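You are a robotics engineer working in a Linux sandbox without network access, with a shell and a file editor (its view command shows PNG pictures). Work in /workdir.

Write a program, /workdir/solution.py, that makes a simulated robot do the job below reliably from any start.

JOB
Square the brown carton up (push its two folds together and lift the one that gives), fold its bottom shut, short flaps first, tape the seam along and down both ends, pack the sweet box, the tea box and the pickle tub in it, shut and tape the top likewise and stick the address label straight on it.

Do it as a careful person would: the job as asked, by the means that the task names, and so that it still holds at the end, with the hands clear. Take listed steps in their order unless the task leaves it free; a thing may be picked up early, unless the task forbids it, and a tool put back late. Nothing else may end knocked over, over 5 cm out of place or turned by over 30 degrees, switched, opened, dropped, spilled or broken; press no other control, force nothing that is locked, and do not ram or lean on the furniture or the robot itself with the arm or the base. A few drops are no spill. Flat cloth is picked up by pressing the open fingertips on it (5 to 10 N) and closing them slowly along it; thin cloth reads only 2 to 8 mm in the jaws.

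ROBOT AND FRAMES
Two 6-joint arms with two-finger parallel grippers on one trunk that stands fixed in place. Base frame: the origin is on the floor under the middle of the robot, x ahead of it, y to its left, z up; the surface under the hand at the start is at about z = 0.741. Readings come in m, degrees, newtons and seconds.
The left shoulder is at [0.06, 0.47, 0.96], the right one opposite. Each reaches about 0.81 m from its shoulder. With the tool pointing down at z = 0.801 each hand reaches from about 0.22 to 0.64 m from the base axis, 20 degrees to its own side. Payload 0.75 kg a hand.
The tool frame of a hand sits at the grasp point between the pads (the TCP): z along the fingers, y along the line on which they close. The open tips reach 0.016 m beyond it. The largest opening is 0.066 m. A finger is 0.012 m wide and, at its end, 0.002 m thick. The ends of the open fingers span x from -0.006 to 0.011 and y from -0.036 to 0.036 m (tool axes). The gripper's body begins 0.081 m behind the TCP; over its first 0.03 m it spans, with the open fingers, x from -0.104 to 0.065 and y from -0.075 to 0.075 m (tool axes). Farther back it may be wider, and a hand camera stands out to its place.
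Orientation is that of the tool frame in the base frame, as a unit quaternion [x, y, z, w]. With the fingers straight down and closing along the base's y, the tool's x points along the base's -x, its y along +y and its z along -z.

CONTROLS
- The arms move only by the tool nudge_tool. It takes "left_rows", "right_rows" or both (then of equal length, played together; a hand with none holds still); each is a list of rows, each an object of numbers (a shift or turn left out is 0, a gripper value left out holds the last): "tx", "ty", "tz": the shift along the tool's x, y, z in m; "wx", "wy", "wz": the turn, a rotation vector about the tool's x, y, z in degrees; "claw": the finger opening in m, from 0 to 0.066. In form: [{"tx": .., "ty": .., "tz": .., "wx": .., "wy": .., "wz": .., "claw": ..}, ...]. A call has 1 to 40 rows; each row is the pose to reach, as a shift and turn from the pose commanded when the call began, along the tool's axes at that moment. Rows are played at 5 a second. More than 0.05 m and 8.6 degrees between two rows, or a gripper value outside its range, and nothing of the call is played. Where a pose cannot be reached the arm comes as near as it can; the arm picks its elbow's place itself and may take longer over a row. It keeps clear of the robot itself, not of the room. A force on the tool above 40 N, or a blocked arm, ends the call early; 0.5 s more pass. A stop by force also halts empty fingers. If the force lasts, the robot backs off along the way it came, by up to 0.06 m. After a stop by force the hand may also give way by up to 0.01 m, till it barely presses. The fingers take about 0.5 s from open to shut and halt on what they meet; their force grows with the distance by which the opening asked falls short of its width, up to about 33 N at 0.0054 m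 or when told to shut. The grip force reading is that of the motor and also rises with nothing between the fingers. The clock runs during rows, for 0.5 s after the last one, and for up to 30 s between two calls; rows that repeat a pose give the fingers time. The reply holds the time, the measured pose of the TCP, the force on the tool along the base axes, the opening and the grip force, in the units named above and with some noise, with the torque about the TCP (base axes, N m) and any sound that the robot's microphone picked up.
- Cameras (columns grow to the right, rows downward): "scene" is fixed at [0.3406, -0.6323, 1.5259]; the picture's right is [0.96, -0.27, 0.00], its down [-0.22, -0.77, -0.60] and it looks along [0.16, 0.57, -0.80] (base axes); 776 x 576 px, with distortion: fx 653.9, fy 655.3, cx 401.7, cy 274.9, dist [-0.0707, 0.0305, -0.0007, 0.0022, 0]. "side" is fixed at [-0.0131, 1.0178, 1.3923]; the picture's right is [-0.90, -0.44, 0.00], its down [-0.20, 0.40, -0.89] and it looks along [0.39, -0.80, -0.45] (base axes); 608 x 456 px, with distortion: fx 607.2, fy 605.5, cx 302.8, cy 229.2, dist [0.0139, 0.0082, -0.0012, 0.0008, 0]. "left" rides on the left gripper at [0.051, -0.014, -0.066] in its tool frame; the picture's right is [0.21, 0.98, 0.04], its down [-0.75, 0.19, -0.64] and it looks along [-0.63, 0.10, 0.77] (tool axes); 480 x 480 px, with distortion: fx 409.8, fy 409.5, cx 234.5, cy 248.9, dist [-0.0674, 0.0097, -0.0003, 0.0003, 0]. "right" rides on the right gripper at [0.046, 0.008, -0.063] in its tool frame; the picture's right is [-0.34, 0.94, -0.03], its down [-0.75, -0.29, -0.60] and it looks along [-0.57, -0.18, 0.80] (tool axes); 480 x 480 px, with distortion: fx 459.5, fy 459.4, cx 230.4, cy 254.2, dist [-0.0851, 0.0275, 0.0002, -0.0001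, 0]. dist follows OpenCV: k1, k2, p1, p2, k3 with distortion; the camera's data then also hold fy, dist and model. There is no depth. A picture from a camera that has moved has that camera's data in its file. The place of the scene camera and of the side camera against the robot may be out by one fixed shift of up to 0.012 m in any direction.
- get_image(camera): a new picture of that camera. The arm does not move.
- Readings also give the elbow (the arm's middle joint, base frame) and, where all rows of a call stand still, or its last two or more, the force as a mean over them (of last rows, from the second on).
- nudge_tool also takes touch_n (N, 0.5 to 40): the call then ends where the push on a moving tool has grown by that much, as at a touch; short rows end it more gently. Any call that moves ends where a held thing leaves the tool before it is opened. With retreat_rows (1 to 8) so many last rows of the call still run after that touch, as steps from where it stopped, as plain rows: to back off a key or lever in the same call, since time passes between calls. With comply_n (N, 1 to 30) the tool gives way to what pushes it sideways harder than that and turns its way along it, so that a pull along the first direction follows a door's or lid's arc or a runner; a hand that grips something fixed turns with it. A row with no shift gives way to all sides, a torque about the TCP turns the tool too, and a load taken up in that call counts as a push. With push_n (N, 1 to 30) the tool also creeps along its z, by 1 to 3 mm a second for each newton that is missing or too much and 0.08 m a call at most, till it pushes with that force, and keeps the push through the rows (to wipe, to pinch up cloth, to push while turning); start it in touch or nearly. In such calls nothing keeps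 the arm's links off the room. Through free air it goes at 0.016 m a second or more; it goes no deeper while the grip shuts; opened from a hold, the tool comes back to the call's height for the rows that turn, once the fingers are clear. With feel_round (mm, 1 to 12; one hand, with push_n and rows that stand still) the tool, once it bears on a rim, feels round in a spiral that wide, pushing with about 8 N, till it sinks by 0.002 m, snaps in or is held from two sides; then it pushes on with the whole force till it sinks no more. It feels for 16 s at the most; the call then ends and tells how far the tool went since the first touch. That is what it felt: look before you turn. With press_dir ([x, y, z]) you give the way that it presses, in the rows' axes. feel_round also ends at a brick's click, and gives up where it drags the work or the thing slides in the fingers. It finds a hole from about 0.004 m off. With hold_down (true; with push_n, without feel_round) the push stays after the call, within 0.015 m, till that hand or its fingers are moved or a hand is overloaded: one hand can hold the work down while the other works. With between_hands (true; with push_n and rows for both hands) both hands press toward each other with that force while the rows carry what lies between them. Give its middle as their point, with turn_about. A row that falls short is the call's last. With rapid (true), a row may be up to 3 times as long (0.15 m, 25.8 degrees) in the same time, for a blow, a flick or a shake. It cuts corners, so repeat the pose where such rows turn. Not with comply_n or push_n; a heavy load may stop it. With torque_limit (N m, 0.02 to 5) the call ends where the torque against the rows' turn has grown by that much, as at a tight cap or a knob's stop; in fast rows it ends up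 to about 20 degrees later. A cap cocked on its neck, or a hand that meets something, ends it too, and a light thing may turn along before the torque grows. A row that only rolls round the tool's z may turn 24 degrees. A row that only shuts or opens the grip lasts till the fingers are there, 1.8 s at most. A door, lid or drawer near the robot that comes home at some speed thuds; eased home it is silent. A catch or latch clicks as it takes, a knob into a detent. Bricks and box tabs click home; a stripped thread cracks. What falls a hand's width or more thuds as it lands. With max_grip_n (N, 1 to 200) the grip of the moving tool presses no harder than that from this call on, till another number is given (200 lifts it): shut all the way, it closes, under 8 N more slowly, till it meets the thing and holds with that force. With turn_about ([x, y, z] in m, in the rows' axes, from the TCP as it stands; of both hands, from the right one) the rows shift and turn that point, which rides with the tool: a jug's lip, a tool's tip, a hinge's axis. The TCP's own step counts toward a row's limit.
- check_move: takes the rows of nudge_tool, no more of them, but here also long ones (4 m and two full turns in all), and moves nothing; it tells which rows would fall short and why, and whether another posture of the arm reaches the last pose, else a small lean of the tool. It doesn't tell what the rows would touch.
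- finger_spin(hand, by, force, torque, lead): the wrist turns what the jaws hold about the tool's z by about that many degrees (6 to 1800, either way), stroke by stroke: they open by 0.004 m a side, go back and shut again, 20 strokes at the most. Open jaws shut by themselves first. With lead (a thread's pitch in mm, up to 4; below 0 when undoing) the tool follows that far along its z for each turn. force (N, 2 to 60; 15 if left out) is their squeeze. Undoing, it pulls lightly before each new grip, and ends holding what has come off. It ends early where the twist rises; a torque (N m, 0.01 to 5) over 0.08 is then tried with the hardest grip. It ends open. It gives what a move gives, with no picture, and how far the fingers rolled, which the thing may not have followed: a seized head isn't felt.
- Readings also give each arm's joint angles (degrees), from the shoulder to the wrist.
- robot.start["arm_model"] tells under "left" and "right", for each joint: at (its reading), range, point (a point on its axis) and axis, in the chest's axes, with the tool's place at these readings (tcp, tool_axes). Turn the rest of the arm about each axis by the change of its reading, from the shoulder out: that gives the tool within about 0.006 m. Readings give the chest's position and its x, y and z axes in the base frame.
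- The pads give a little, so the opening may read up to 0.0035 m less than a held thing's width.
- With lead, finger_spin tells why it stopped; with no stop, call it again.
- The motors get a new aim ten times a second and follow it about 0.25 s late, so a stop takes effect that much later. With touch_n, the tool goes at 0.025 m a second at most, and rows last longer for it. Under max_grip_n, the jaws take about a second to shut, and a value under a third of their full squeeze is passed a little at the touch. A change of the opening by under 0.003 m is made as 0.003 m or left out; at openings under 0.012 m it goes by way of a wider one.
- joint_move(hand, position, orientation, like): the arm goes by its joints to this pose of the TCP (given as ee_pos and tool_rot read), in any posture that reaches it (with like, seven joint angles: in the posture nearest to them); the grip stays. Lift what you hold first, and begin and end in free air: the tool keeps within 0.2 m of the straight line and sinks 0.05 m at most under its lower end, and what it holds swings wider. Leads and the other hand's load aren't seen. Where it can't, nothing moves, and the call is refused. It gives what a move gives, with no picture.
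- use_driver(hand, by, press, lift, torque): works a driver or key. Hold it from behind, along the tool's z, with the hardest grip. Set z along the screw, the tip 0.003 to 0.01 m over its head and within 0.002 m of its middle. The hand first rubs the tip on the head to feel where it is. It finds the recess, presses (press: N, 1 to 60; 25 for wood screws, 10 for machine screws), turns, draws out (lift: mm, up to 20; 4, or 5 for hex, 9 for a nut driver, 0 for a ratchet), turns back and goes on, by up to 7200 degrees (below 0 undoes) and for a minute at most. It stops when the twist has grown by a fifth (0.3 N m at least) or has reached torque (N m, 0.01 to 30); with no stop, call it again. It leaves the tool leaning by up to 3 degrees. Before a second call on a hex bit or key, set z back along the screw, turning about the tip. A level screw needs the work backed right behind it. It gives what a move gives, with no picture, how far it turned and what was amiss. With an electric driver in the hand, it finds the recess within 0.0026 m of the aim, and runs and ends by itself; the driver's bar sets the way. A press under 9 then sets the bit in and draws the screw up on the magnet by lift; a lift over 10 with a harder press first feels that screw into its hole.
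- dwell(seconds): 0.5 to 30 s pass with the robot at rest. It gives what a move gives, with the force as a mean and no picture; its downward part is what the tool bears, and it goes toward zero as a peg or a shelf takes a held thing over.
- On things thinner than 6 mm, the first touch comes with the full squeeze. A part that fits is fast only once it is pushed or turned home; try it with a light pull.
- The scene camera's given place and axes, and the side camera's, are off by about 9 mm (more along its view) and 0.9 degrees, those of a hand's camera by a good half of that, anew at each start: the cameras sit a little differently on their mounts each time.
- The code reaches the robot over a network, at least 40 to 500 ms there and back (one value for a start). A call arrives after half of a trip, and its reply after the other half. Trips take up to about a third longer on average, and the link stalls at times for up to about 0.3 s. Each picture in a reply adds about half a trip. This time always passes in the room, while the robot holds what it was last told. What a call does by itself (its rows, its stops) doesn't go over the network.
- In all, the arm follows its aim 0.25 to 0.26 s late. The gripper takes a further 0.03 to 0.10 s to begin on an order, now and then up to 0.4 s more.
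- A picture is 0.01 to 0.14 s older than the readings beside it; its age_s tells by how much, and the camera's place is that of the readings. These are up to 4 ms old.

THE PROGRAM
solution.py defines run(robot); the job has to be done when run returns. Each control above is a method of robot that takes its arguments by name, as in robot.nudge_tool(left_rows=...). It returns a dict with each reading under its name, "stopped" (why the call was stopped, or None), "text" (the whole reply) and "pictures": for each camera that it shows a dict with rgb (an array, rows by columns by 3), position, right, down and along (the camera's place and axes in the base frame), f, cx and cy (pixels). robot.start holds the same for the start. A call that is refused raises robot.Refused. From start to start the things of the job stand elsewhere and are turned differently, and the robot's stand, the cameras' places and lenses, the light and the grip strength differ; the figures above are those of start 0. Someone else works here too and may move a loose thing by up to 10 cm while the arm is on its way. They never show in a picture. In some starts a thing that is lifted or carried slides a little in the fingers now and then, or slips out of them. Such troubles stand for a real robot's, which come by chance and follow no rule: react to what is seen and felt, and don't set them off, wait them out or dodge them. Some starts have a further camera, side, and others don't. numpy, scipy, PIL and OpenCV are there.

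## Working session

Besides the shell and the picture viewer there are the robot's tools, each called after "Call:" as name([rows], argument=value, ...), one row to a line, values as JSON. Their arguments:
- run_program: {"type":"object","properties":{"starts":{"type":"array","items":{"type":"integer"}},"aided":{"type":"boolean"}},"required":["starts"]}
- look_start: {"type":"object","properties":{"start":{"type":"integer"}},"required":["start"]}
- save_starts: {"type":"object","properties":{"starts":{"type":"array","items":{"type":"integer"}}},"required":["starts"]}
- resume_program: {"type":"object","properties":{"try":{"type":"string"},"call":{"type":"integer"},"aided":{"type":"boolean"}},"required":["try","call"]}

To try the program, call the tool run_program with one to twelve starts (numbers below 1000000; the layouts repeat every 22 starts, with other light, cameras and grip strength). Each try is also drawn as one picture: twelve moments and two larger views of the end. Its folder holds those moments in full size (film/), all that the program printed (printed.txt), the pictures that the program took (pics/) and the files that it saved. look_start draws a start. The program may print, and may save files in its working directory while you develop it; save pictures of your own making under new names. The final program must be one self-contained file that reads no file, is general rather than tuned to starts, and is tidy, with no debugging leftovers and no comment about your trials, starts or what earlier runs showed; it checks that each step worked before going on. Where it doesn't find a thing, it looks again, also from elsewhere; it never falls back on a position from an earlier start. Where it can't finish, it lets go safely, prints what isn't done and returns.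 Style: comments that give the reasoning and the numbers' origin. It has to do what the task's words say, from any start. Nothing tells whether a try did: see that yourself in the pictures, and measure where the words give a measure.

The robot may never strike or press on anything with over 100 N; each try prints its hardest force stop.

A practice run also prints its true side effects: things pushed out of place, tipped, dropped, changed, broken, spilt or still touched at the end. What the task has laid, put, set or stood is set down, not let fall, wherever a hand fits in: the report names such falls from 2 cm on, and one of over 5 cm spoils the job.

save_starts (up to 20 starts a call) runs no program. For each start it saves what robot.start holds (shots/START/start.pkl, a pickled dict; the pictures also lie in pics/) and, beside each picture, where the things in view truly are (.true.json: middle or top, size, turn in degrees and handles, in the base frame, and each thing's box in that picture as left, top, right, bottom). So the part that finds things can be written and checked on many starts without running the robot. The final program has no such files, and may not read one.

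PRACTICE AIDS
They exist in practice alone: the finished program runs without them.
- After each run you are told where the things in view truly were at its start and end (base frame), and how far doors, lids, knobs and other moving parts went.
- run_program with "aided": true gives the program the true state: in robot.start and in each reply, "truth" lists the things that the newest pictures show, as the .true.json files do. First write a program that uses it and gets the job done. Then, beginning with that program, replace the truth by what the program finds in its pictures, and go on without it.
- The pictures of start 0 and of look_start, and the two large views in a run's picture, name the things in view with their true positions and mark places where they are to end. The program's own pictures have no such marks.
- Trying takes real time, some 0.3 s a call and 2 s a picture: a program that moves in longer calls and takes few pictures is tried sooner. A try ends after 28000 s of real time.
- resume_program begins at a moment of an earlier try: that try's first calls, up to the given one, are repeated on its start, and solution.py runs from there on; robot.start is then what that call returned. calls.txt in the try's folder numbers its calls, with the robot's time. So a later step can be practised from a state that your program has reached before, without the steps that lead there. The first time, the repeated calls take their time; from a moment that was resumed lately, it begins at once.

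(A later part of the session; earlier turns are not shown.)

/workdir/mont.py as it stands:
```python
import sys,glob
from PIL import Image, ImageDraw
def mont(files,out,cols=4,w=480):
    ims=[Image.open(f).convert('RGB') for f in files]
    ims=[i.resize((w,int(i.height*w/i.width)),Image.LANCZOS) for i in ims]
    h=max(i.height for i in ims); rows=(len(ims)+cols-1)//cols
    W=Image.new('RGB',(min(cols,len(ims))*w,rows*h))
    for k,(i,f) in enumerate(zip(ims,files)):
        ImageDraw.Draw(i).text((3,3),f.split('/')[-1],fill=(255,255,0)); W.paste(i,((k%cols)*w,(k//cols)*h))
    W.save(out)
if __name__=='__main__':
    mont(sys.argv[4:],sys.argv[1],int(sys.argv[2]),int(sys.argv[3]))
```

```bash
cd /workdir && for e in e22 e23 e24 e25 e26 e27 e29 e30 e31 e32 e33; do echo "#### $e"; cat exp/$e.py; done
```

```text
#### e22
def standing(mid,yaw,corner,Z,end=BOTTOM,h=.1255):
    a=heading(yaw); c=Carton(Pose(R=np.column_stack([a,end*UP,np.cross(a,end*UP)])),corner)
    c.pose=c.pose.shifted(np.r_[mid[:2],Z+h]-c.middle); return c
def lid_of(c):
    x=unit(level(c.wall(FRONT).R[:,0]))
    if x@heading(-45)<0: x=-x
    return placed(c.middle+UP*CREASE[FRONT],azimuth(x))
def on_flap(lid,side,f,rho,along=0.):
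    """side: level unit vector (lid axes) from the middle to the flap's wall"""
    short=abs(side[0])>.5
    h=side*((LENGTH if short else WIDTH)+BOARD)/2-UP*BOARD*short+(EY if short else EX)*along
    return lid@(h+rho*(cosd(f)*UP-sind(f)*side)+BOARD/2*(cosd(f)*side+sind(f)*UP)), -lid.R@(cosd(f)*side+sind(f)*UP)

FS=np.arange(0,91,10.)
def flap_force(lid,side,f,rho,creased=False):
    torque=(.3+.1*f/90)*(1 if abs(side[0])>.5 else 1.42)*(np.clip((f-38)/52,0,1) if creased else min(1,f/10))
    return torque/rho*on_flap(lid,side,f,0)[1]

ROLLER=np.array([.140,-.049,0]); GRIP=Pose([-.036,-.017,0],pointing(EX,46,0))
def gun_at(lid,x,z,e):
    s=-lid.R[:,0]; gx=-(s*cosd(e)+UP*sind(e)); R=axes_zx(-np.cross(s,UP),gx)
    return Pose(lid@[x,0,z]-R@ROLLER,R)
def gun_state(b,lid):
    t=SPY.now.get('red tape gun'); R=b.right
    if t: return f"gun in hand {I((R.pose@GRIP.inv()).inv()@t['centre']*1e3)} roller {I(lid.inv()@(R.pose@GRIP.inv()@ROLLER)*1e3)}"
    return f"roller {I(lid.inv()@(R.pose@GRIP.inv()@ROLLER)*1e3)}"

def main(b):
    L,R=b.arms; c=true_carton(b); lid=lid_of(c); x,y=lid.R[:,0],lid.R[:,1]
    g=placed((.468,-.494,.770),21)@GRIP
    q,w=b.choose(R,[(0,[g.back(.07),g])],.04,b.solids(R),least=-.003); b.grip(R,.04); b.go(R,q[0]); b.move(R,g); b.settle(R); b.grip(R,0); row(f'grip {R.width}',R); say(SPY.now.get('red tape gun'))
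    R.holding=True; del b.things['gun']; b.move(R,g.back(.08),rest=3); row('lift '+gun_state(b,lid),R); R.load=[k.moved(GRIP.inv()) for k in GUN_BOXES]
    way=[gun_at(lid,.109+.012+.025,-.04,110),gun_at(lid,.121,0,110),gun_at(lid,.109,.014,80),gun_at(lid,-.109,.014,50),gun_at(lid,-.121,-.07,20),gun_at(lid,-.121,-.07,70)]
    q,w=b.choose(R,[(0,[p@GRIP for p in way])],R.width,b.solids(),least=-.1); say(I(np.degrees(q[0])),I(np.degrees(q[-1])))
    b.go(R,q[0],margin=.02); b.wait(.5); row('at wall '+gun_state(b,lid),R); say(SPY.now.get('red tape gun')); b.settle(R); b.settle(R); row(gun_state(b,lid),R)
    b.robot.get_image(camera='scene'); b.robot.get_image(camera='side')
    for xx in(.121,.116,.110):
        b.move(R,gun_at(lid,xx,-.04,110)@GRIP,step=.006); row(gun_state(b,lid),R)
    b.move(R,gun_at(lid,.112,-.01,110)@GRIP,step=.006); row(gun_state(b,lid),R)
    b.robot.get_image(camera='scene'); say([n for n in SPY.now if 'carton' not in n])
#### e23
def standing(mid,yaw,corner,Z,end=BOTTOM,h=.1255):
    a=heading(yaw); c=Carton(Pose(R=np.column_stack([a,end*UP,np.cross(a,end*UP)])),corner)
    c.pose=c.pose.shifted(np.r_[mid[:2],Z+h]-c.middle); return c
def lid_of(c):
    x=unit(level(c.wall(FRONT).R[:,0]))
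    if x@heading(-45)<0: x=-x
    return placed(c.middle+UP*CREASE[FRONT],azimuth(x))
def on_flap(lid,side,f,rho,along=0.):
    """side: level unit vector (lid axes) from the middle to the flap's wall"""
    short=abs(side[0])>.5
    h=side*((LENGTH if short else WIDTH)+BOARD)/2-UP*BOARD*short+(EY if short else EX)*along
    return lid@(h+rho*(cosd(f)*UP-sind(f)*side)+BOARD/2*(cosd(f)*side+sind(f)*UP)), -lid.R@(cosd(f)*side+sind(f)*UP)

FS=np.arange(0,91,10.)
def flap_force(lid,side,f,rho,creased=False):
    torque=(.3+.1*f/90)*(1 if abs(side[0])>.5 else 1.42)*(np.clip((f-38)/52,0,1) if creased else min(1,f/10))
    return torque/rho*on_flap(lid,side,f,0)[1]

ROLLER=np.array([.140,-.049,0]); GRIP=Pose([-.036,-.017,0],pointing(EX,46,0))
def gun_at(lid,x,z,e):
    s=-lid.R[:,0]; gx=-(s*cosd(e)+UP*sind(e)); R=axes_zx(-np.cross(s,UP),gx)
    return Pose(lid@[x,0,z]-R@ROLLER,R)
def gun_state(b,lid):
    t=SPY.now.get('red tape gun'); R=b.right
    if t: return f"gun in hand {I((R.pose@GRIP.inv()).inv()@t['centre']*1e3)} roller {I(lid.inv()@(R.pose@GRIP.inv()@ROLLER)*1e3)}"
    return f"roller {I(lid.inv()@(R.pose@GRIP.inv()@ROLLER)*1e3)}"

def main(b):
    L,R=b.arms; c=b.c; lid=lid_of(c); x,y=lid.R[:,0],lid.R[:,1]
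    # round the corner
    way=[gun_at(lid,.109+.006*cosd(a),.002+.006*sind(a),110-a/3)@GRIP for a in(0,30,60,90)]
    b.move(R,way,step=.005); row(gun_state(b,lid),R)
    for xx,e in((.09,75),(.05,68),(.01,60)):
        b.move(R,gun_at(lid,xx,.008,e)@GRIP,step=.008); row(gun_state(b,lid),L,R)
    b.robot.get_image(camera='scene'); b.robot.get_image(camera='side'); b.robot.get_image(camera='right'); b.robot.get_image(camera='left'); say([n for n in SPY.now if 'carton' not in n])
#### e24
def standing(mid,yaw,corner,Z,end=BOTTOM,h=.1255):
    a=heading(yaw); c=Carton(Pose(R=np.column_stack([a,end*UP,np.cross(a,end*UP)])),corner)
    c.pose=c.pose.shifted(np.r_[mid[:2],Z+h]-c.middle); return c
def lid_of(c):
    x=unit(level(c.wall(FRONT).R[:,0]))
    if x@heading(-45)<0: x=-x
    return placed(c.middle+UP*CREASE[FRONT],azimuth(x))
def on_flap(lid,side,f,rho,along=0.):
    """side: level unit vector (lid axes) from the middle to the flap's wall"""
    short=abs(side[0])>.5
    h=side*((LENGTH if short else WIDTH)+BOARD)/2-UP*BOARD*short+(EY if short else EX)*along
    return lid@(h+rho*(cosd(f)*UP-sind(f)*side)+BOARD/2*(cosd(f)*side+sind(f)*UP)), -lid.R@(cosd(f)*side+sind(f)*UP)

FS=np.arange(0,91,10.)
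def flap_force(lid,side,f,rho,creased=False):
    torque=(.3+.1*f/90)*(1 if abs(side[0])>.5 else 1.42)*(np.clip((f-38)/52,0,1) if creased else min(1,f/10))
    return torque/rho*on_flap(lid,side,f,0)[1]

ROLLER=np.array([.140,-.049,0]); GRIP=Pose([-.036,-.017,0],pointing(EX,46,0))
def gun_at(lid,x,z,e):
    s=-lid.R[:,0]; gx=-(s*cosd(e)+UP*sind(e)); R=axes_zx(-np.cross(s,UP),gx)
    return Pose(lid@[x,0,z]-R@ROLLER,R)
def gun_state(b,lid):
    t=SPY.now.get('red tape gun'); R=b.right
    if t: return f"gun in hand {I((R.pose@GRIP.inv()).inv()@t['centre']*1e3)} roller {I(lid.inv()@(R.pose@GRIP.inv()@ROLLER)*1e3)}"
    return f"roller {I(lid.inv()@(R.pose@GRIP.inv()@ROLLER)*1e3)}"

def main(b):
    L,R=b.arms; c=b.c; lid=lid_of(c); x,y=lid.R[:,0],lid.R[:,1]
    at=GRIP.inv()@ROLLER
    def g(xx,z,e,F=(0,0,0)): return R.pressing(gun_at(lid,xx,z,e)@GRIP,lid.R@F,at)
    b.move(R,g(.04,.014,85,(0,0,-6)),step=.008); row(gun_state(b,lid),L,R)
    P=L.pose; b.move(L,P,step=.01); row('L light',L); b.move(L,P.back(.03),step=.01); row('L off',L); b.wait(2); row('wait',L)
    hold=with_tip(lid@[0,.058,.002],pointing(-y,58,180),np.array([.01,0,.0155]))
    opts=[(abs(a)*1e-4+(r==180)*.005,[h.back(.04),h],a,r) for a in(0,20,40) for r in(0,180) for h in [with_tip(lid@[0,.058,.002],pointing(rot(UP,a)@-y,55,r))]]
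    b.move(L,P.back(.08)); b.grip(L,.05)
    q,w,a,r=b.choose(L,opts,.05,b.solids(L,without=['carton']),least=-.05); say(a,r,L.clearance(q[-1],.05,b.solids(L,without=['carton'])))
    b.robot.get_image(camera='scene')
    b.park(L)
    for xx,e in((0,80),(-.04,70),(-.08,60),(-.105,55)):
        b.move(R,g(xx,.014,e,(-2,0,-8)),step=.008); row(gun_state(b,lid),R)
    b.robot.get_image(camera='scene'); b.robot.get_image(camera='side')
#### e25
def standing(mid,yaw,corner,Z,end=BOTTOM,h=.1255):
    a=heading(yaw); c=Carton(Pose(R=np.column_stack([a,end*UP,np.cross(a,end*UP)])),corner)
    c.pose=c.pose.shifted(np.r_[mid[:2],Z+h]-c.middle); return c
def lid_of(c):
    x=unit(level(c.wall(FRONT).R[:,0]))
    if x@heading(-45)<0: x=-x
    return placed(c.middle+UP*CREASE[FRONT],azimuth(x))
def on_flap(lid,side,f,rho,along=0.):
    """side: level unit vector (lid axes) from the middle to the flap's wall"""
    short=abs(side[0])>.5
    h=side*((LENGTH if short else WIDTH)+BOARD)/2-UP*BOARD*short+(EY if short else EX)*along
    return lid@(h+rho*(cosd(f)*UP-sind(f)*side)+BOARD/2*(cosd(f)*side+sind(f)*UP)), -lid.R@(cosd(f)*side+sind(f)*UP)

FS=np.arange(0,91,10.)
def flap_force(lid,side,f,rho,creased=False):
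    torque=(.3+.1*f/90)*(1 if abs(side[0])>.5 else 1.42)*(np.clip((f-38)/52,0,1) if creased else min(1,f/10))
    return torque/rho*on_flap(lid,side,f,0)[1]

ROLLER=np.array([.140,-.049,0]); GRIP=Pose([-.036,-.017,0],pointing(EX,46,0))
def gun_at(lid,x,z,e):
    s=-lid.R[:,0]; gx=-(s*cosd(e)+UP*sind(e)); R=axes_zx(-np.cross(s,UP),gx)
    return Pose(lid@[x,0,z]-R@ROLLER,R)
def gun_state(b,lid):
    t=SPY.now.get('red tape gun'); R=b.right
    if t: return f"gun in hand {I((R.pose@GRIP.inv()).inv()@t['centre']*1e3)} roller {I(lid.inv()@(R.pose@GRIP.inv()@ROLLER)*1e3)}"
    return f"roller {I(lid.inv()@(R.pose@GRIP.inv()@ROLLER)*1e3)}"

def main(b):
    L,R=b.arms; c=true_carton(b); lid=lid_of(c); x,y=lid.R[:,0],lid.R[:,1]
    at=GRIP.inv()@ROLLER
    def g(xx,z,e,F=(0,0,0)): return R.pressing(gun_at(lid,xx,z,e)@GRIP,lid.R@F,at)
    opts=[(abs(a)*1e-4+(r==180)*.005,[h.back(.04),h],a,r) for a in(0,20,40) for r in(0,180) for h in [with_tip(lid@[0.0,.05,.002],pointing(rot(UP,a)@-y,60,r))]]
    q,w,a,r=b.choose(L,opts,.05,b.solids(L,without=['carton']),least=-.05); say(a,r)
    b.go(L,q[0]); b.move(L,[w[1],L.pressing(w[1],-UP*16)],step=.01); row('hold',L,R)
    b.move(R,g(-.107,.014,35,(-2,0,-5)),step=.008); row(gun_state(b,lid),L,R)
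    for a in(45,90):
        b.move(R,[g(-.109-.012*sind(k),.002+.012*cosd(k),35-k/9,(5*sind(k)-2*cosd(k),0,-5*cosd(k))) for k in(a-22,a)],step=.005); row(gun_state(b,lid),L,R)
    for z in(-.03,-.065):
        b.move(R,g(-.121,z,25,(5,0,0)),step=.006); row(gun_state(b,lid),L,R)
    b.robot.get_image(camera='side')
    for e in(40,50,60,70):
        b.move(R,g(-.121,-.065,e,(5,0,0)),step=.006,turn=3); row(f'{e} '+gun_state(b,lid),L,R)
    b.robot.get_image(camera='side')
#### e26
def standing(mid,yaw,corner,Z,end=BOTTOM,h=.1255):
    a=heading(yaw); c=Carton(Pose(R=np.column_stack([a,end*UP,np.cross(a,end*UP)])),corner)
    c.pose=c.pose.shifted(np.r_[mid[:2],Z+h]-c.middle); return c
def lid_of(c):
    x=unit(level(c.wall(FRONT).R[:,0]))
    if x@heading(-45)<0: x=-x
    return placed(c.middle+UP*CREASE[FRONT],azimuth(x))
def on_flap(lid,side,f,rho,along=0.):
    """side: level unit vector (lid axes) from the middle to the flap's wall"""
    short=abs(side[0])>.5
    h=side*((LENGTH if short else WIDTH)+BOARD)/2-UP*BOARD*short+(EY if short else EX)*along
    return lid@(h+rho*(cosd(f)*UP-sind(f)*side)+BOARD/2*(cosd(f)*side+sind(f)*UP)), -lid.R@(cosd(f)*side+sind(f)*UP)

FS=np.arange(0,91,10.)
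def flap_force(lid,side,f,rho,creased=False):
    torque=(.3+.1*f/90)*(1 if abs(side[0])>.5 else 1.42)*(np.clip((f-38)/52,0,1) if creased else min(1,f/10))
    return torque/rho*on_flap(lid,side,f,0)[1]

ROLLER=np.array([.140,-.049,0]); GRIP=Pose([-.036,-.017,0],pointing(EX,46,0))
def gun_at(lid,x,z,e):
    s=-lid.R[:,0]; gx=-(s*cosd(e)+UP*sind(e)); R=axes_zx(-np.cross(s,UP),gx)
    return Pose(lid@[x,0,z]-R@ROLLER,R)
def true_gun(t,nominal):
    h=np.array([-.0937,-.018,0]); d=np.array(t['handles'][0])-t['centre']
    R=Rotation.align_vectors([unit(d),nominal.R[:,2]],[unit(h),UP],weights=[100,1])[0].as_matrix()
    return Pose(t['centre'],R)
def gun_state(b,lid):
    t=SPY.now.get('red tape gun'); N=b.right.pose@GRIP.inv()
    if not t or not t.get('handles'): return f"roller? {I(lid.inv()@(N@ROLLER)*1e3)}"
    G=true_gun(t,N); D=N.inv()@G; gx=lid.R.T@G.R[:,0]
    return f"slip {I(D.p*1e3)}{I(np.degrees(to_vec(D.R)))} roller {I(lid.inv()@(G@ROLLER)*1e3)} e{np.degrees(np.arctan2(-gx[2],gx[0])):.0f}"
def look_at(b,arm,target,dirs,dist=.25,name=None):
    """point the hand camera at target"""
    cam=Pose([.05,0,-.065],axes_zx(np.array([-.6,0,.8]),EY))
    opts=[]
    for k,(az,dip) in enumerate(dirs):
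        z=heading(az)*cosd(dip)-UP*sind(dip)
        for r in range(0,360,30):
            C=Pose(target-z*dist,axes_zx(z,heading(az-90))@rot(UP,r)); opts.append((k*.002+abs(wrap(r))*2e-5,[C@cam.inv()]))
    q,w=b.choose(arm,opts,arm.width,b.solids(arm),least=.015); b.go(arm,q[0]); b.wait(.5); b.robot.get_image(camera=arm.hand)

def main(b):
    L,R=b.arms; c=b.c; lid=lid_of(c); x,y=lid.R[:,0],lid.R[:,1]
    at=GRIP.inv()@ROLLER
    def g(xx,z,e,F=(0,0,0)): return R.pressing(gun_at(lid,xx,z,e)@GRIP,lid.R@F,at)
    for z,e,f in((-.04,110,4),(-.04,110,8),(-.04,110,12),(-.025,110,12),(-.005,110,12)):
        b.move(R,g(.121,z,e,(-f,0,0)),step=.004,turn=3); row(gun_state(b,lid),R)
    b.move(R,g(.16,-.005,100),step=.006,turn=3); row(gun_state(b,lid),R)
    b.robot.get_image(camera='scene'); b.robot.get_image(camera='side')
#### e27
def standing(mid,yaw,corner,Z,end=BOTTOM,h=.1255):
    a=heading(yaw); c=Carton(Pose(R=np.column_stack([a,end*UP,np.cross(a,end*UP)])),corner)
    c.pose=c.pose.shifted(np.r_[mid[:2],Z+h]-c.middle); return c
def lid_of(c):
    x=unit(level(c.wall(FRONT).R[:,0]))
    if x@heading(-45)<0: x=-x
    return placed(c.middle+UP*CREASE[FRONT],azimuth(x))
def on_flap(lid,side,f,rho,along=0.):
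    """side: level unit vector (lid axes) from the middle to the flap's wall"""
    short=abs(side[0])>.5
    h=side*((LENGTH if short else WIDTH)+BOARD)/2-UP*BOARD*short+(EY if short else EX)*along
    return lid@(h+rho*(cosd(f)*UP-sind(f)*side)+BOARD/2*(cosd(f)*side+sind(f)*UP)), -lid.R@(cosd(f)*side+sind(f)*UP)

FS=np.arange(0,91,10.)
def flap_force(lid,side,f,rho,creased=False):
    torque=(.3+.1*f/90)*(1 if abs(side[0])>.5 else 1.42)*(np.clip((f-38)/52,0,1) if creased else min(1,f/10))
    return torque/rho*on_flap(lid,side,f,0)[1]

ROLLER=np.array([.140,-.049,0]); GRIP=Pose([-.036,-.017,0],pointing(EX,46,0))
def gun_at(lid,x,z,e):
    s=-lid.R[:,0]; gx=-(s*cosd(e)+UP*sind(e)); R=axes_zx(-np.cross(s,UP),gx)
    return Pose(lid@[x,0,z]-R@ROLLER,R)
def true_gun(t,nominal):
    h=np.array([-.0937,-.018,0]); d=np.array(t['handles'][0])-t['centre']
    R=Rotation.align_vectors([unit(d),nominal.R[:,2]],[unit(h),UP],weights=[100,1])[0].as_matrix()
    return Pose(t['centre'],R)
def gun_state(b,lid):
    t=SPY.now.get('red tape gun'); N=b.right.pose@GRIP.inv()
    if not t or not t.get('handles'): return f"roller? {I(lid.inv()@(N@ROLLER)*1e3)}"
    G=true_gun(t,N); D=N.inv()@G; gx=lid.R.T@G.R[:,0]
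    return f"slip {I(D.p*1e3)}{I(np.degrees(to_vec(D.R)))} roller {I(lid.inv()@(G@ROLLER)*1e3)} e{np.degrees(np.arctan2(-gx[2],gx[0])):.0f}"
def look_at(b,arm,target,dirs,dist=.25,name=None):
    """point the hand camera at target"""
    cam=Pose([.05,0,-.065],axes_zx(np.array([-.6,0,.8]),EY))
    opts=[]
    for k,(az,dip) in enumerate(dirs):
        z=heading(az)*cosd(dip)-UP*sind(dip)
        for r in range(0,360,30):
            C=Pose(target-z*dist,axes_zx(z,heading(az-90))@rot(UP,r)); opts.append((k*.002+abs(wrap(r))*2e-5,[C@cam.inv()]))
    q,w=b.choose(arm,opts,arm.width,b.solids(arm),least=.015); b.go(arm,q[0]); b.wait(.5); b.robot.get_image(camera=arm.hand)

def main(b):
    L,R=b.arms; c=b.c; lid=lid_of(c); Z=.741; W={L:0.,R:OPEN}; off=.028
    A=placed(c.middle-UP*off,azimuth(lid.R[:,0])); H=placed((.41,-.06,Z+.21),-20); B=placed((.42,-.06,Z+LID+off),-20)
    stages=[(A,0,22),(A.shifted(UP*.03),0,22),(H,0,0)]+[(H,t,0) for t in range(15,181,15)]+[(B.shifted(UP*.06),180,22),(B.shifted(UP*.012),180,22),(B.shifted(-UP*.002),180,22)]
< truncated lines 261-313 >
...):.0f}"
def look_at(b,arm,target,dirs,dist=.25,name=None):
    """point the hand camera at target"""
    cam=Pose([.05,0,-.065],axes_zx(np.array([-.6,0,.8]),EY))
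    opts=[]
    for k,(az,dip) in enumerate(dirs):
        z=heading(az)*cosd(dip)-UP*sind(dip)
        for r in range(0,360,30):
            C=Pose(target-z*dist,axes_zx(z,heading(az-90))@rot(UP,r)); opts.append((k*.002+abs(wrap(r))*2e-5,[C@cam.inv()]))
    q,w=b.choose(arm,opts,arm.width,b.solids(arm),least=.015); b.go(arm,q[0]); b.wait(.5); b.robot.get_image(camera=arm.hand)
END='top'
def main(b):
    L,R=b.arms; c=true_carton(b); lid=lid_of(c); x,y=lid.R[:,0],lid.R[:,1]; Z=.741
    F=np.arange(20,-81,-10.); plan={}
    for a in b.arms:
        s=EY*SIDE[a.hand]; opts=[]
        for az in(0,20,40):
          for roll in(0,180):
            Rr=pointing(rot(UP,az*SIDE[a.hand])@lid.R@-s,68,roll)
            w=[with_tip(p+n*.006,Rr) for p,n in(on_flap(lid,s,f,.058) for f in F)]
            opts.append((az*1e-4+roll*1e-5,[w[0].shifted(UP*.05)]+w))
        b.grip(a,0); plan[a]=b.choose(a,opts,0,b.solids(a,without=['carton'])); b.go(a,plan[a][0][0])
    b.move_both({a:[plan[a][1][1]] for a in b.arms}); row('in',L,R)
    P={a:[a.pressing(p,(.43+.14*abs(f)/90)/.058*np.clip(-f/10,0,1)*-on_flap(lid,EY*SIDE[a.hand],f,0)[1]) for p,f in zip(plan[a][1][1:],F)] for a in b.arms}
    for i,j in((1,4),(4,7),(7,9),(9,11)):
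        b.move_both({a:P[a][i:j] for a in b.arms},step=.008); row(F[j-1],L,R)
    b.move_both({a:[a.pose,a.pose.shifted(UP*.09)] for a in b.arms},step=.012); row('off',L,R)
    b.park(R); c=true_carton(b); lid=lid_of(c); x,y=lid.R[:,0],lid.R[:,1]
    t=SPY.T['sweet box']; h=t['size'][2]; del b.things['sweet box']
    opts=[]
    for al in(90,80,70,60):
      for dip in(80,70,60):
        O=placed(np.r_[(lid@[-.02,0,0])[:2],Z+.008],azimuth(x)-al); G=with_tip(np.array([0,0,h-.02]),pointing(EX,dip,180))
        opts.append(((90-al)*2e-4,[(O@G).shifted(UP*.19+y*.03),O@G],G,al,dip))
    q,w,G,al,dip=b.choose(L,opts,OPEN,b.solids(L)); say(al,dip)
    q2,w2=b.choose(L,[(0,[p.shifted(UP*.05),p]) for k in(0,180) for p in[placed(np.r_[t['centre'][:2],Z],t['yaw']+k)@G]],OPEN,b.solids(L))
    b.grip(L,OPEN); b.go(L,q2[0]); b.settle(L); b.move(L,w2[1],step=.012); b.grip(L,0,max_grip_n=10); L.holding=True; row(f"grip {L.width} {t['size']} {b.reply['left_grip_force']}",L)
    L.load=[k.moved(L.pose.inv()) for k in tbox(t)]; b.move(L,w2[0]); b.go(L,q[0]); b.settle(L); row('over',L)
    b.move(L,w[1].shifted(UP*.02),step=.015); b.settle(L); row('low',L); b.move(L,w[1].shifted(-UP*.003),step=.005); row('down',L); say(SPY.now.get('sweet box'))
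    L.holding=False; L.load=[]; b.grip(L,OPEN)
    P=w[1].shifted(UP*.004); P2=P.turned(y,25,P@[0,0,-.085]); b.move(L,[P,P2],step=.008); row('shove',L); say(I(lid.inv()@SPY.T['sweet box']['centre']*1e3),SPY.T['sweet box']['yaw'])
    b.move(L,[P2.shifted(UP*.04),P.shifted(UP*.06),w[0]]); row('out',L); b.robot.get_image(camera='left'); b.robot.get_image(camera='scene')
#### e30
def standing(mid,yaw,corner,Z,end=BOTTOM,h=.1255):
    a=heading(yaw); c=Carton(Pose(R=np.column_stack([a,end*UP,np.cross(a,end*UP)])),corner)
    c.pose=c.pose.shifted(np.r_[mid[:2],Z+h]-c.middle); return c
def lid_of(c):
    x=unit(level(c.wall(FRONT).R[:,0]))
    if x@heading(-45)<0: x=-x
    return placed(c.middle+UP*CREASE[FRONT],azimuth(x))
def on_flap(lid,side,f,rho,along=0.):
    """side: level unit vector (lid axes) from the middle to the flap's wall"""
    short=abs(side[0])>.5
    h=side*((LENGTH if short else WIDTH)+BOARD)/2-UP*BOARD*short+(EY if short else EX)*along
    return lid@(h+rho*(cosd(f)*UP-sind(f)*side)+BOARD/2*(cosd(f)*side+sind(f)*UP)), -lid.R@(cosd(f)*side+sind(f)*UP)

FS=np.arange(0,91,10.)
def flap_force(lid,side,f,rho,creased=False):
    torque=(.3+.1*f/90)*(1 if abs(side[0])>.5 else 1.42)*(np.clip((f-38)/52,0,1) if creased else min(1,f/10))
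    return torque/rho*on_flap(lid,side,f,0)[1]

ROLLER=np.array([.140,-.049,0]); GRIP=Pose([-.036,-.017,0],pointing(EX,46,0))
def gun_at(lid,x,z,e):
    s=-lid.R[:,0]; gx=-(s*cosd(e)+UP*sind(e)); R=axes_zx(-np.cross(s,UP),gx)
    return Pose(lid@[x,0,z]-R@ROLLER,R)
def true_gun(t,nominal):
    h=np.array([-.0937,-.018,0]); d=np.array(t['handles'][0])-t['centre']
    R=Rotation.align_vectors([unit(d),nominal.R[:,2]],[unit(h),UP],weights=[100,1])[0].as_matrix()
    return Pose(t['centre'],R)
def gun_state(b,lid):
    t=SPY.now.get('red tape gun'); N=b.right.pose@GRIP.inv()
    if not t or not t.get('handles'): return f"roller? {I(lid.inv()@(N@ROLLER)*1e3)}"
    G=true_gun(t,N); D=N.inv()@G; gx=lid.R.T@G.R[:,0]
    return f"slip {I(D.p*1e3)}{I(np.degrees(to_vec(D.R)))} roller {I(lid.inv()@(G@ROLLER)*1e3)} e{np.degrees(np.arctan2(-gx[2],gx[0])):.0f}"
def look_at(b,arm,target,dirs,dist=.25,name=None):
    """point the hand camera at target"""
    cam=Pose([.05,0,-.065],axes_zx(np.array([-.6,0,.8]),EY))
    opts=[]
    for k,(az,dip) in enumerate(dirs):
        z=heading(az)*cosd(dip)-UP*sind(dip)
        for r in range(0,360,30):
            C=Pose(target-z*dist,axes_zx(z,heading(az-90))@rot(UP,r)); opts.append((k*.002+abs(wrap(r))*2e-5,[C@cam.inv()]))
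    q,w=b.choose(arm,opts,arm.width,b.solids(arm),least=.015); b.go(arm,q[0]); b.wait(.5); b.robot.get_image(camera=arm.hand)
END='top'
def main(b):
    L,R=b.arms; c=true_carton(b); lid=lid_of(c); x,y=lid.R[:,0],lid.R[:,1]; Z=.741
    t=SPY.T['sweet box']; h=t['size'][2]; del b.things['sweet box']
    opts=[]
    for al in(90,80,70,60,50):
      for dip,off in((85,0),(78,0),(72,.01),(66,.018)):
        O=placed(np.r_[(lid@[.0,-.015,0])[:2],Z+.008],azimuth(x)-al); G=with_tip(np.array([off,0,h-.02]),pointing(EX,dip,180))
        opts.append(((90-al)*2e-4,[(O@G).shifted(UP*.12+y*.02),O@G],G,al,dip))
    q,w,G,al,dip=b.choose(L,opts,OPEN,b.solids(L)); say(al,dip)
    q2,w2=b.choose(L,[(0,[p.shifted(UP*.05),p]) for k in(0,180) for p in[placed(np.r_[t['centre'][:2],Z],t['yaw']+k)@G]],OPEN,b.solids(L))
    b.grip(L,OPEN); b.go(L,q2[0]); b.settle(L); b.move(L,w2[1],step=.012); b.grip(L,0,max_grip_n=10); L.holding=True; row(f"grip {L.width} {t['size']} {b.reply['left_grip_force']}",L)
    L.load=[k.moved(L.pose.inv()) for k in tbox(t)]; b.move(L,w2[0]); b.go(L,q[0]); b.settle(L); row('over',L)
    b.move(L,w[1].shifted(UP*.02),step=.015); b.settle(L); row('low',L); b.move(L,w[1].shifted(-UP*.003),step=.005); row('down',L); say(SPY.now.get('sweet box'))
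    L.holding=False; L.load=[]; b.grip(L,OPEN)
    P=w[1].shifted(UP*.004); P2=P.turned(y,-25,P@[0,0,-.085]).shifted(x*.02); b.move(L,[P,P2],step=.008); row('shove',L); say(I(lid.inv()@SPY.T['sweet box']['centre']*1e3),SPY.T['sweet box']['yaw'])
    b.move(L,[P2.shifted(UP*.04),P.shifted(UP*.06),w[0]]); row('out',L); b.robot.get_image(camera='left'); b.robot.get_image(camera='scene')
#### e31
def standing(mid,yaw,corner,Z,end=BOTTOM,h=.1255):
    a=heading(yaw); c=Carton(Pose(R=np.column_stack([a,end*UP,np.cross(a,end*UP)])),corner)
    c.pose=c.pose.shifted(np.r_[mid[:2],Z+h]-c.middle); return c
def lid_of(c):
    x=unit(level(c.wall(FRONT).R[:,0]))
    if x@heading(-45)<0: x=-x
    return placed(c.middle+UP*CREASE[FRONT],azimuth(x))
def on_flap(lid,side,f,rho,along=0.):
    """side: level unit vector (lid axes) from the middle to the flap's wall"""
    short=abs(side[0])>.5
    h=side*((LENGTH if short else WIDTH)+BOARD)/2-UP*BOARD*short+(EY if short else EX)*along
    return lid@(h+rho*(cosd(f)*UP-sind(f)*side)+BOARD/2*(cosd(f)*side+sind(f)*UP)), -lid.R@(cosd(f)*side+sind(f)*UP)

FS=np.arange(0,91,10.)
def flap_force(lid,side,f,rho,creased=False):
    torque=(.3+.1*f/90)*(1 if abs(side[0])>.5 else 1.42)*(np.clip((f-38)/52,0,1) if creased else min(1,f/10))
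    return torque/rho*on_flap(lid,side,f,0)[1]

ROLLER=np.array([.140,-.049,0]); GRIP=Pose([-.036,-.017,0],pointing(EX,46,0))
def gun_at(lid,x,z,e):
    s=-lid.R[:,0]; gx=-(s*cosd(e)+UP*sind(e)); R=axes_zx(-np.cross(s,UP),gx)
    return Pose(lid@[x,0,z]-R@ROLLER,R)
def true_gun(t,nominal):
    h=np.array([-.0937,-.018,0]); d=np.array(t['handles'][0])-t['centre']
    R=Rotation.align_vectors([unit(d),nominal.R[:,2]],[unit(h),UP],weights=[100,1])[0].as_matrix()
    return Pose(t['centre'],R)
def gun_state(b,lid):
    t=SPY.now.get('red tape gun'); N=b.right.pose@GRIP.inv()
    if not t or not t.get('handles'): return f"roller? {I(lid.inv()@(N@ROLLER)*1e3)}"
    G=true_gun(t,N); D=N.inv()@G; gx=lid.R.T@G.R[:,0]
    return f"slip {I(D.p*1e3)}{I(np.degrees(to_vec(D.R)))} roller {I(lid.inv()@(G@ROLLER)*1e3)} e{np.degrees(np.arctan2(-gx[2],gx[0])):.0f}"
def look_at(b,arm,target,dirs,dist=.25,name=None):
    """point the hand camera at target"""
    cam=Pose([.05,0,-.065],axes_zx(np.array([-.6,0,.8]),EY))
    opts=[]
    for k,(az,dip) in enumerate(dirs):
        z=heading(az)*cosd(dip)-UP*sind(dip)
        for r in range(0,360,30):
            C=Pose(target-z*dist,axes_zx(z,heading(az-90))@rot(UP,r)); opts.append((k*.002+abs(wrap(r))*2e-5,[C@cam.inv()]))
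    q,w=b.choose(arm,opts,arm.width,b.solids(arm),least=.015); b.go(arm,q[0]); b.wait(.5); b.robot.get_image(camera=arm.hand)

def lab(tag,arm):
    t=SPY.now.get('address label') or {}; say(tag,f'#{SPY.n}',I((arm.pose.p-arm.aim.p)*1e3),arm.width,{k:v for k,v in t.items() if k not in('name',)})
def main(b):
    L,R=b.arms; c=b.c; lid=lid_of(c); Z=.741
    look_at(b,R,np.array([.79,-.28,.83]),[(0,30),(10,30)],.22); b.park(R)
    F=placed((.605,.148,.816),-3)
    look_at(b,L,F@[-.03,0,0],[(-60,25),(-50,30)],.2)
    opts=[]
    for dip in(15,22,30):
      for roll in(90,-90):
        G=with_tip(np.array([-.057+.016,0,0]),pointing(EX,dip,roll)); P=F@G
        opts.append((dip*3e-4,[P.shifted(-F.R[:,0]*.03),P,P.shifted(-F.R[:,0]*.05+UP*.04)],G,dip,roll))
    b.grip(L,.024); q,w,G,dip,roll=b.choose(L,opts,.024,b.solids(L,without=['feeder'])); say(dip,roll); b.G=G
    b.go(L,q[0]); b.settle(L); b.move(L,w[1],step=.008); b.settle(L); b.robot.get_image(camera='left'); lab('at',L)
    b.grip(L,0); L.holding=True; lab('grip',L)
    b.move(L,w[2],step=.006); lab('pulled',L); b.robot.get_image(camera='side')
    b.move(L,w[2].shifted(UP*.06),step=.01); lab('up',L); b.robot.get_image(camera='side'); b.robot.get_image(camera='left')
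#### e32
def standing(mid,yaw,corner,Z,end=BOTTOM,h=.1255):
    a=heading(yaw); c=Carton(Pose(R=np.column_stack([a,end*UP,np.cross(a,end*UP)])),corner)
    c.pose=c.pose.shifted(np.r_[mid[:2],Z+h]-c.middle); return c
def lid_of(c):
    x=unit(level(c.wall(FRONT).R[:,0]))
    if x@heading(-45)<0: x=-x
    return placed(c.middle+UP*CREASE[FRONT],azimuth(x))
def on_flap(lid,side,f,rho,along=0.):
    """side: level unit vector (lid axes) from the middle to the flap's wall"""
    short=abs(side[0])>.5
    h=side*((LENGTH if short else WIDTH)+BOARD)/2-UP*BOARD*short+(EY if short else EX)*along
    return lid@(h+rho*(cosd(f)*UP-sind(f)*side)+BOARD/2*(cosd(f)*side+sind(f)*UP)), -lid.R@(cosd(f)*side+sind(f)*UP)

FS=np.arange(0,91,10.)
def flap_force(lid,side,f,rho,creased=False):
    torque=(.3+.1*f/90)*(1 if abs(side[0])>.5 else 1.42)*(np.clip((f-38)/52,0,1) if creased else min(1,f/10))
    return torque/rho*on_flap(lid,side,f,0)[1]

ROLLER=np.array([.140,-.049,0]); GRIP=Pose([-.036,-.017,0],pointing(EX,46,0))
def gun_at(lid,x,z,e):
    s=-lid.R[:,0]; gx=-(s*cosd(e)+UP*sind(e)); R=axes_zx(-np.cross(s,UP),gx)
    return Pose(lid@[x,0,z]-R@ROLLER,R)
def true_gun(t,nominal):
    h=np.array([-.0937,-.018,0]); d=np.array(t['handles'][0])-t['centre']
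    R=Rotation.align_vectors([unit(d),nominal.R[:,2]],[unit(h),UP],weights=[100,1])[0].as_matrix()
    return Pose(t['centre'],R)
def gun_state(b,lid):
    t=SPY.now.get('red tape gun'); N=b.right.pose@GRIP.inv()
    if not t or not t.get('handles'): return f"roller? {I(lid.inv()@(N@ROLLER)*1e3)}"
    G=true_gun(t,N); D=N.inv()@G; gx=lid.R.T@G.R[:,0]
    return f"slip {I(D.p*1e3)}{I(np.degrees(to_vec(D.R)))} roller {I(lid.inv()@(G@ROLLER)*1e3)} e{np.degrees(np.arctan2(-gx[2],gx[0])):.0f}"
def look_at(b,arm,target,dirs,dist=.25,name=None):
    """point the hand camera at target"""
    cam=Pose([.05,0,-.065],axes_zx(np.array([-.6,0,.8]),EY))
    opts=[]
    for k,(az,dip) in enumerate(dirs):
        z=heading(az)*cosd(dip)-UP*sind(dip)
        for r in range(0,360,30):
            C=Pose(target-z*dist,axes_zx(z,heading(az-90))@rot(UP,r)); opts.append((k*.002+abs(wrap(r))*2e-5,[C@cam.inv()]))
    q,w=b.choose(arm,opts,arm.width,b.solids(arm),least=.015); b.go(arm,q[0]); b.wait(.5); b.robot.get_image(camera=arm.hand)
def lab(tag,arm,lid):
    t=SPY.now.get('address label') or {}
    say(tag,f'#{SPY.n}',I((arm.pose.p-arm.aim.p)*1e3),arm.width,t and (I(lid.inv()@t['centre']*1e3),round(wrap(t['yaw']-azimuth(lid.R[:,0])+90,180),1),t.get('tilt'),t.get('foot_top_z'),{k:v for k,v in t.items() if k not in('name','centre','yaw','tilt','foot_top_z','size')}))
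def main(b):
    L,R=b.arms; c=b.c; lid=lid_of(c); x,y=lid.R[:,0],lid.R[:,1]; Y=.03
    Rl=pointing(x,30,90)
    w=[with_tip(lid@[.057-.096*cosd(a),Y,.004+.096*sind(a)],Rl) for a in(43,35,27,19,11,3)]
    q,w=b.choose(L,[(0,[w[0].shifted(UP*.03)]+w)],0,b.solids(L),least=-.005)
    L.load=[Box(Pose(),(-.04,.04),(-.03,.03),(0,.11))]; b.go(L,q[0],margin=.015); b.settle(L); lab('over',L,lid); L.load=[]
    b.move(L,w[1:3],step=.006); lab('touch',L,lid)
    b.move(L,w[3:],step=.006); lab('down',L,lid); b.robot.get_image(camera='side')
    opts=[(r*1e-5+abs(d-75)*1e-4,[p.shifted(UP*.04),p]) for r in(0,180) for d in(60,68,75,82) for p in[with_tip(lid@[.03,Y,.002],pointing(y,d,r))]]
    b.grip(R,.03); q2,w2=b.choose(R,opts,.03,b.solids(R,without=['carton'])); b.go(R,q2[0]); b.robot.get_image(camera='right')
    b.move(R,[w2[1],R.pressing(w2[1],-UP*10)],step=.008); lab('pressed',R,lid)
    L.holding=False; b.move(L,w[-1].shifted(UP*.006),claw=.012,rest=3); lab('open',L,lid)
    b.move(L,w[-1].shifted(UP*.007-x*.035),step=.005); lab('back',L,lid); b.robot.get_image(camera='side')
    b.move(L,L.aim.shifted(UP*.04-x*.04)); b.move(R,[w2[1],w2[0]],step=.008); lab('off',R,lid); b.robot.get_image(camera='right'); b.robot.get_image(camera='left'); b.robot.get_image(camera='side')
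#### e33
def main(b):
    L,R=b.arms; S=Sight(b); t=SPY.T['brown carton']; tgt=placed(t['centre'],t['yaw'])@[.075,0,0]; tgt[2]=.745
    b.things={'all':[Box(Pose(),(.15,1.2),(-1,1),(.6,.84)),Box(Pose(),(tgt[0]+.17,1.2),(-1,.1),(.6,1.02))]}
    plan=[(-25,60,40),(30,42,100),(0,80,160),(-45,38,200),(30,50,260),(-30,60,330)]
    for p in((.42,.3),): S.look(L,np.r_[p,.76],.5,0,75)
    for v in plan[::1 if R.q[5]>0 else -1]: S.look(R,tgt,.38,*v); say(I(np.degrees(R.q)))
    S.look(R,tgt+[0,-.33,0],.5,0,75); S.picture()
    S.look(L,np.r_[tgt[0]+.03,tgt[1]+.3,.76],.5,0,70)
    for v in plan[::1 if L.q[5]>0 else -1]: S.look(L,tgt,.38,*v); say(I(np.degrees(L.q)))
    b.park(L); b.park(R); S.picture(); say(SPY.n,b.reply['time'])
```

```bash
cd /workdir; cat dev.py; cat last.sh
```

```text
"""from dev import * : loads the sources into this namespace (offline analysis)"""
import sys,glob,os
_src=''.join(open(f).read() for f in sorted(glob.glob('/workdir/src/[a-z]_*.py'))+['/workdir/src/dbg.py','/workdir/exp/base.py'])
_cwd=os.getcwd(); os.makedirs('/tmp/mock',exist_ok=True); os.chdir('/tmp/mock'); exec(compile(_src,'src','exec')); os.chdir(_cwd)
def ck(run,n):
    return unp(glob.glob(f'/workdir/runs/{run}*/ck/{n}.pkl')[0])
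def runlog(run): return pickle.load(open(glob.glob(f'/workdir/runs/{run}'+('' if run[-1]=='/' else '*')+'/log.pkl')[0],'rb'))
say=print
import json
def truth(n):
    T={}
    for f in glob.glob(f'/workdir/shots/{n}/pics/*.true.json'):
        for t in json.load(open(f))['things']: T[t['name']]=t
    return T
def shot(n): return pickle.load(open(f'/workdir/shots/{n}/start.pkl','rb'))
LAY=pickle.load(open('/workdir/an/lay.pkl','rb'))
class Rb:
    def __init__(s,start): s.start=start
def views_of(run,upto=10**9):
    """body and the Views of a run"""
    L=runlog(run); b=Body(Rb(L[0]['reply'])); V=[]
    for e in L[1:upto]:
        if e['kind']=='get_image':
            (c,p),=e['reply']['pictures'].items(); v=View(p,b,getattr(b,c,None)); v.n=e['n']; v.truth={t['name']:t for t in e['reply'].get('truth') or []}; V.append(v)
        else: b.note(e['reply'])
    return b,V
def shot_view(n):
    s=shot(n); b=Body(Rb(s)); return b,View(s['pictures']['scene'],b)
def mont(ims,cols,w,name='/workdir/v/a.png'):
    ims=[cv2.resize(i,(w,int(w*i.shape[0]/i.shape[1])),interpolation=cv2.INTER_AREA) for i in ims]; h=max(i.shape[0] for i in ims)
    ims=[np.pad(i,((0,h-i.shape[0]),(0,0),(0,0))) for i in ims]; ims+=[ims[0]*0]*(-len(ims)%cols)
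    cv2.imwrite(name,np.vstack([np.hstack(ims[i:i+cols]) for i in range(0,len(ims),cols)])[...,::-1])
np.set_printoptions(precision=2,suppress=True,linewidth=200)
D=$(ls -d runs/* | tail -1); echo $D; cat $D/log.txt | cut -c1-${2:-220}
[ -n "$1" ] && python3 mont.py v/a.png $1 ${3:-500} $(ls $D/p/*.png | tail -${4:-6})
```

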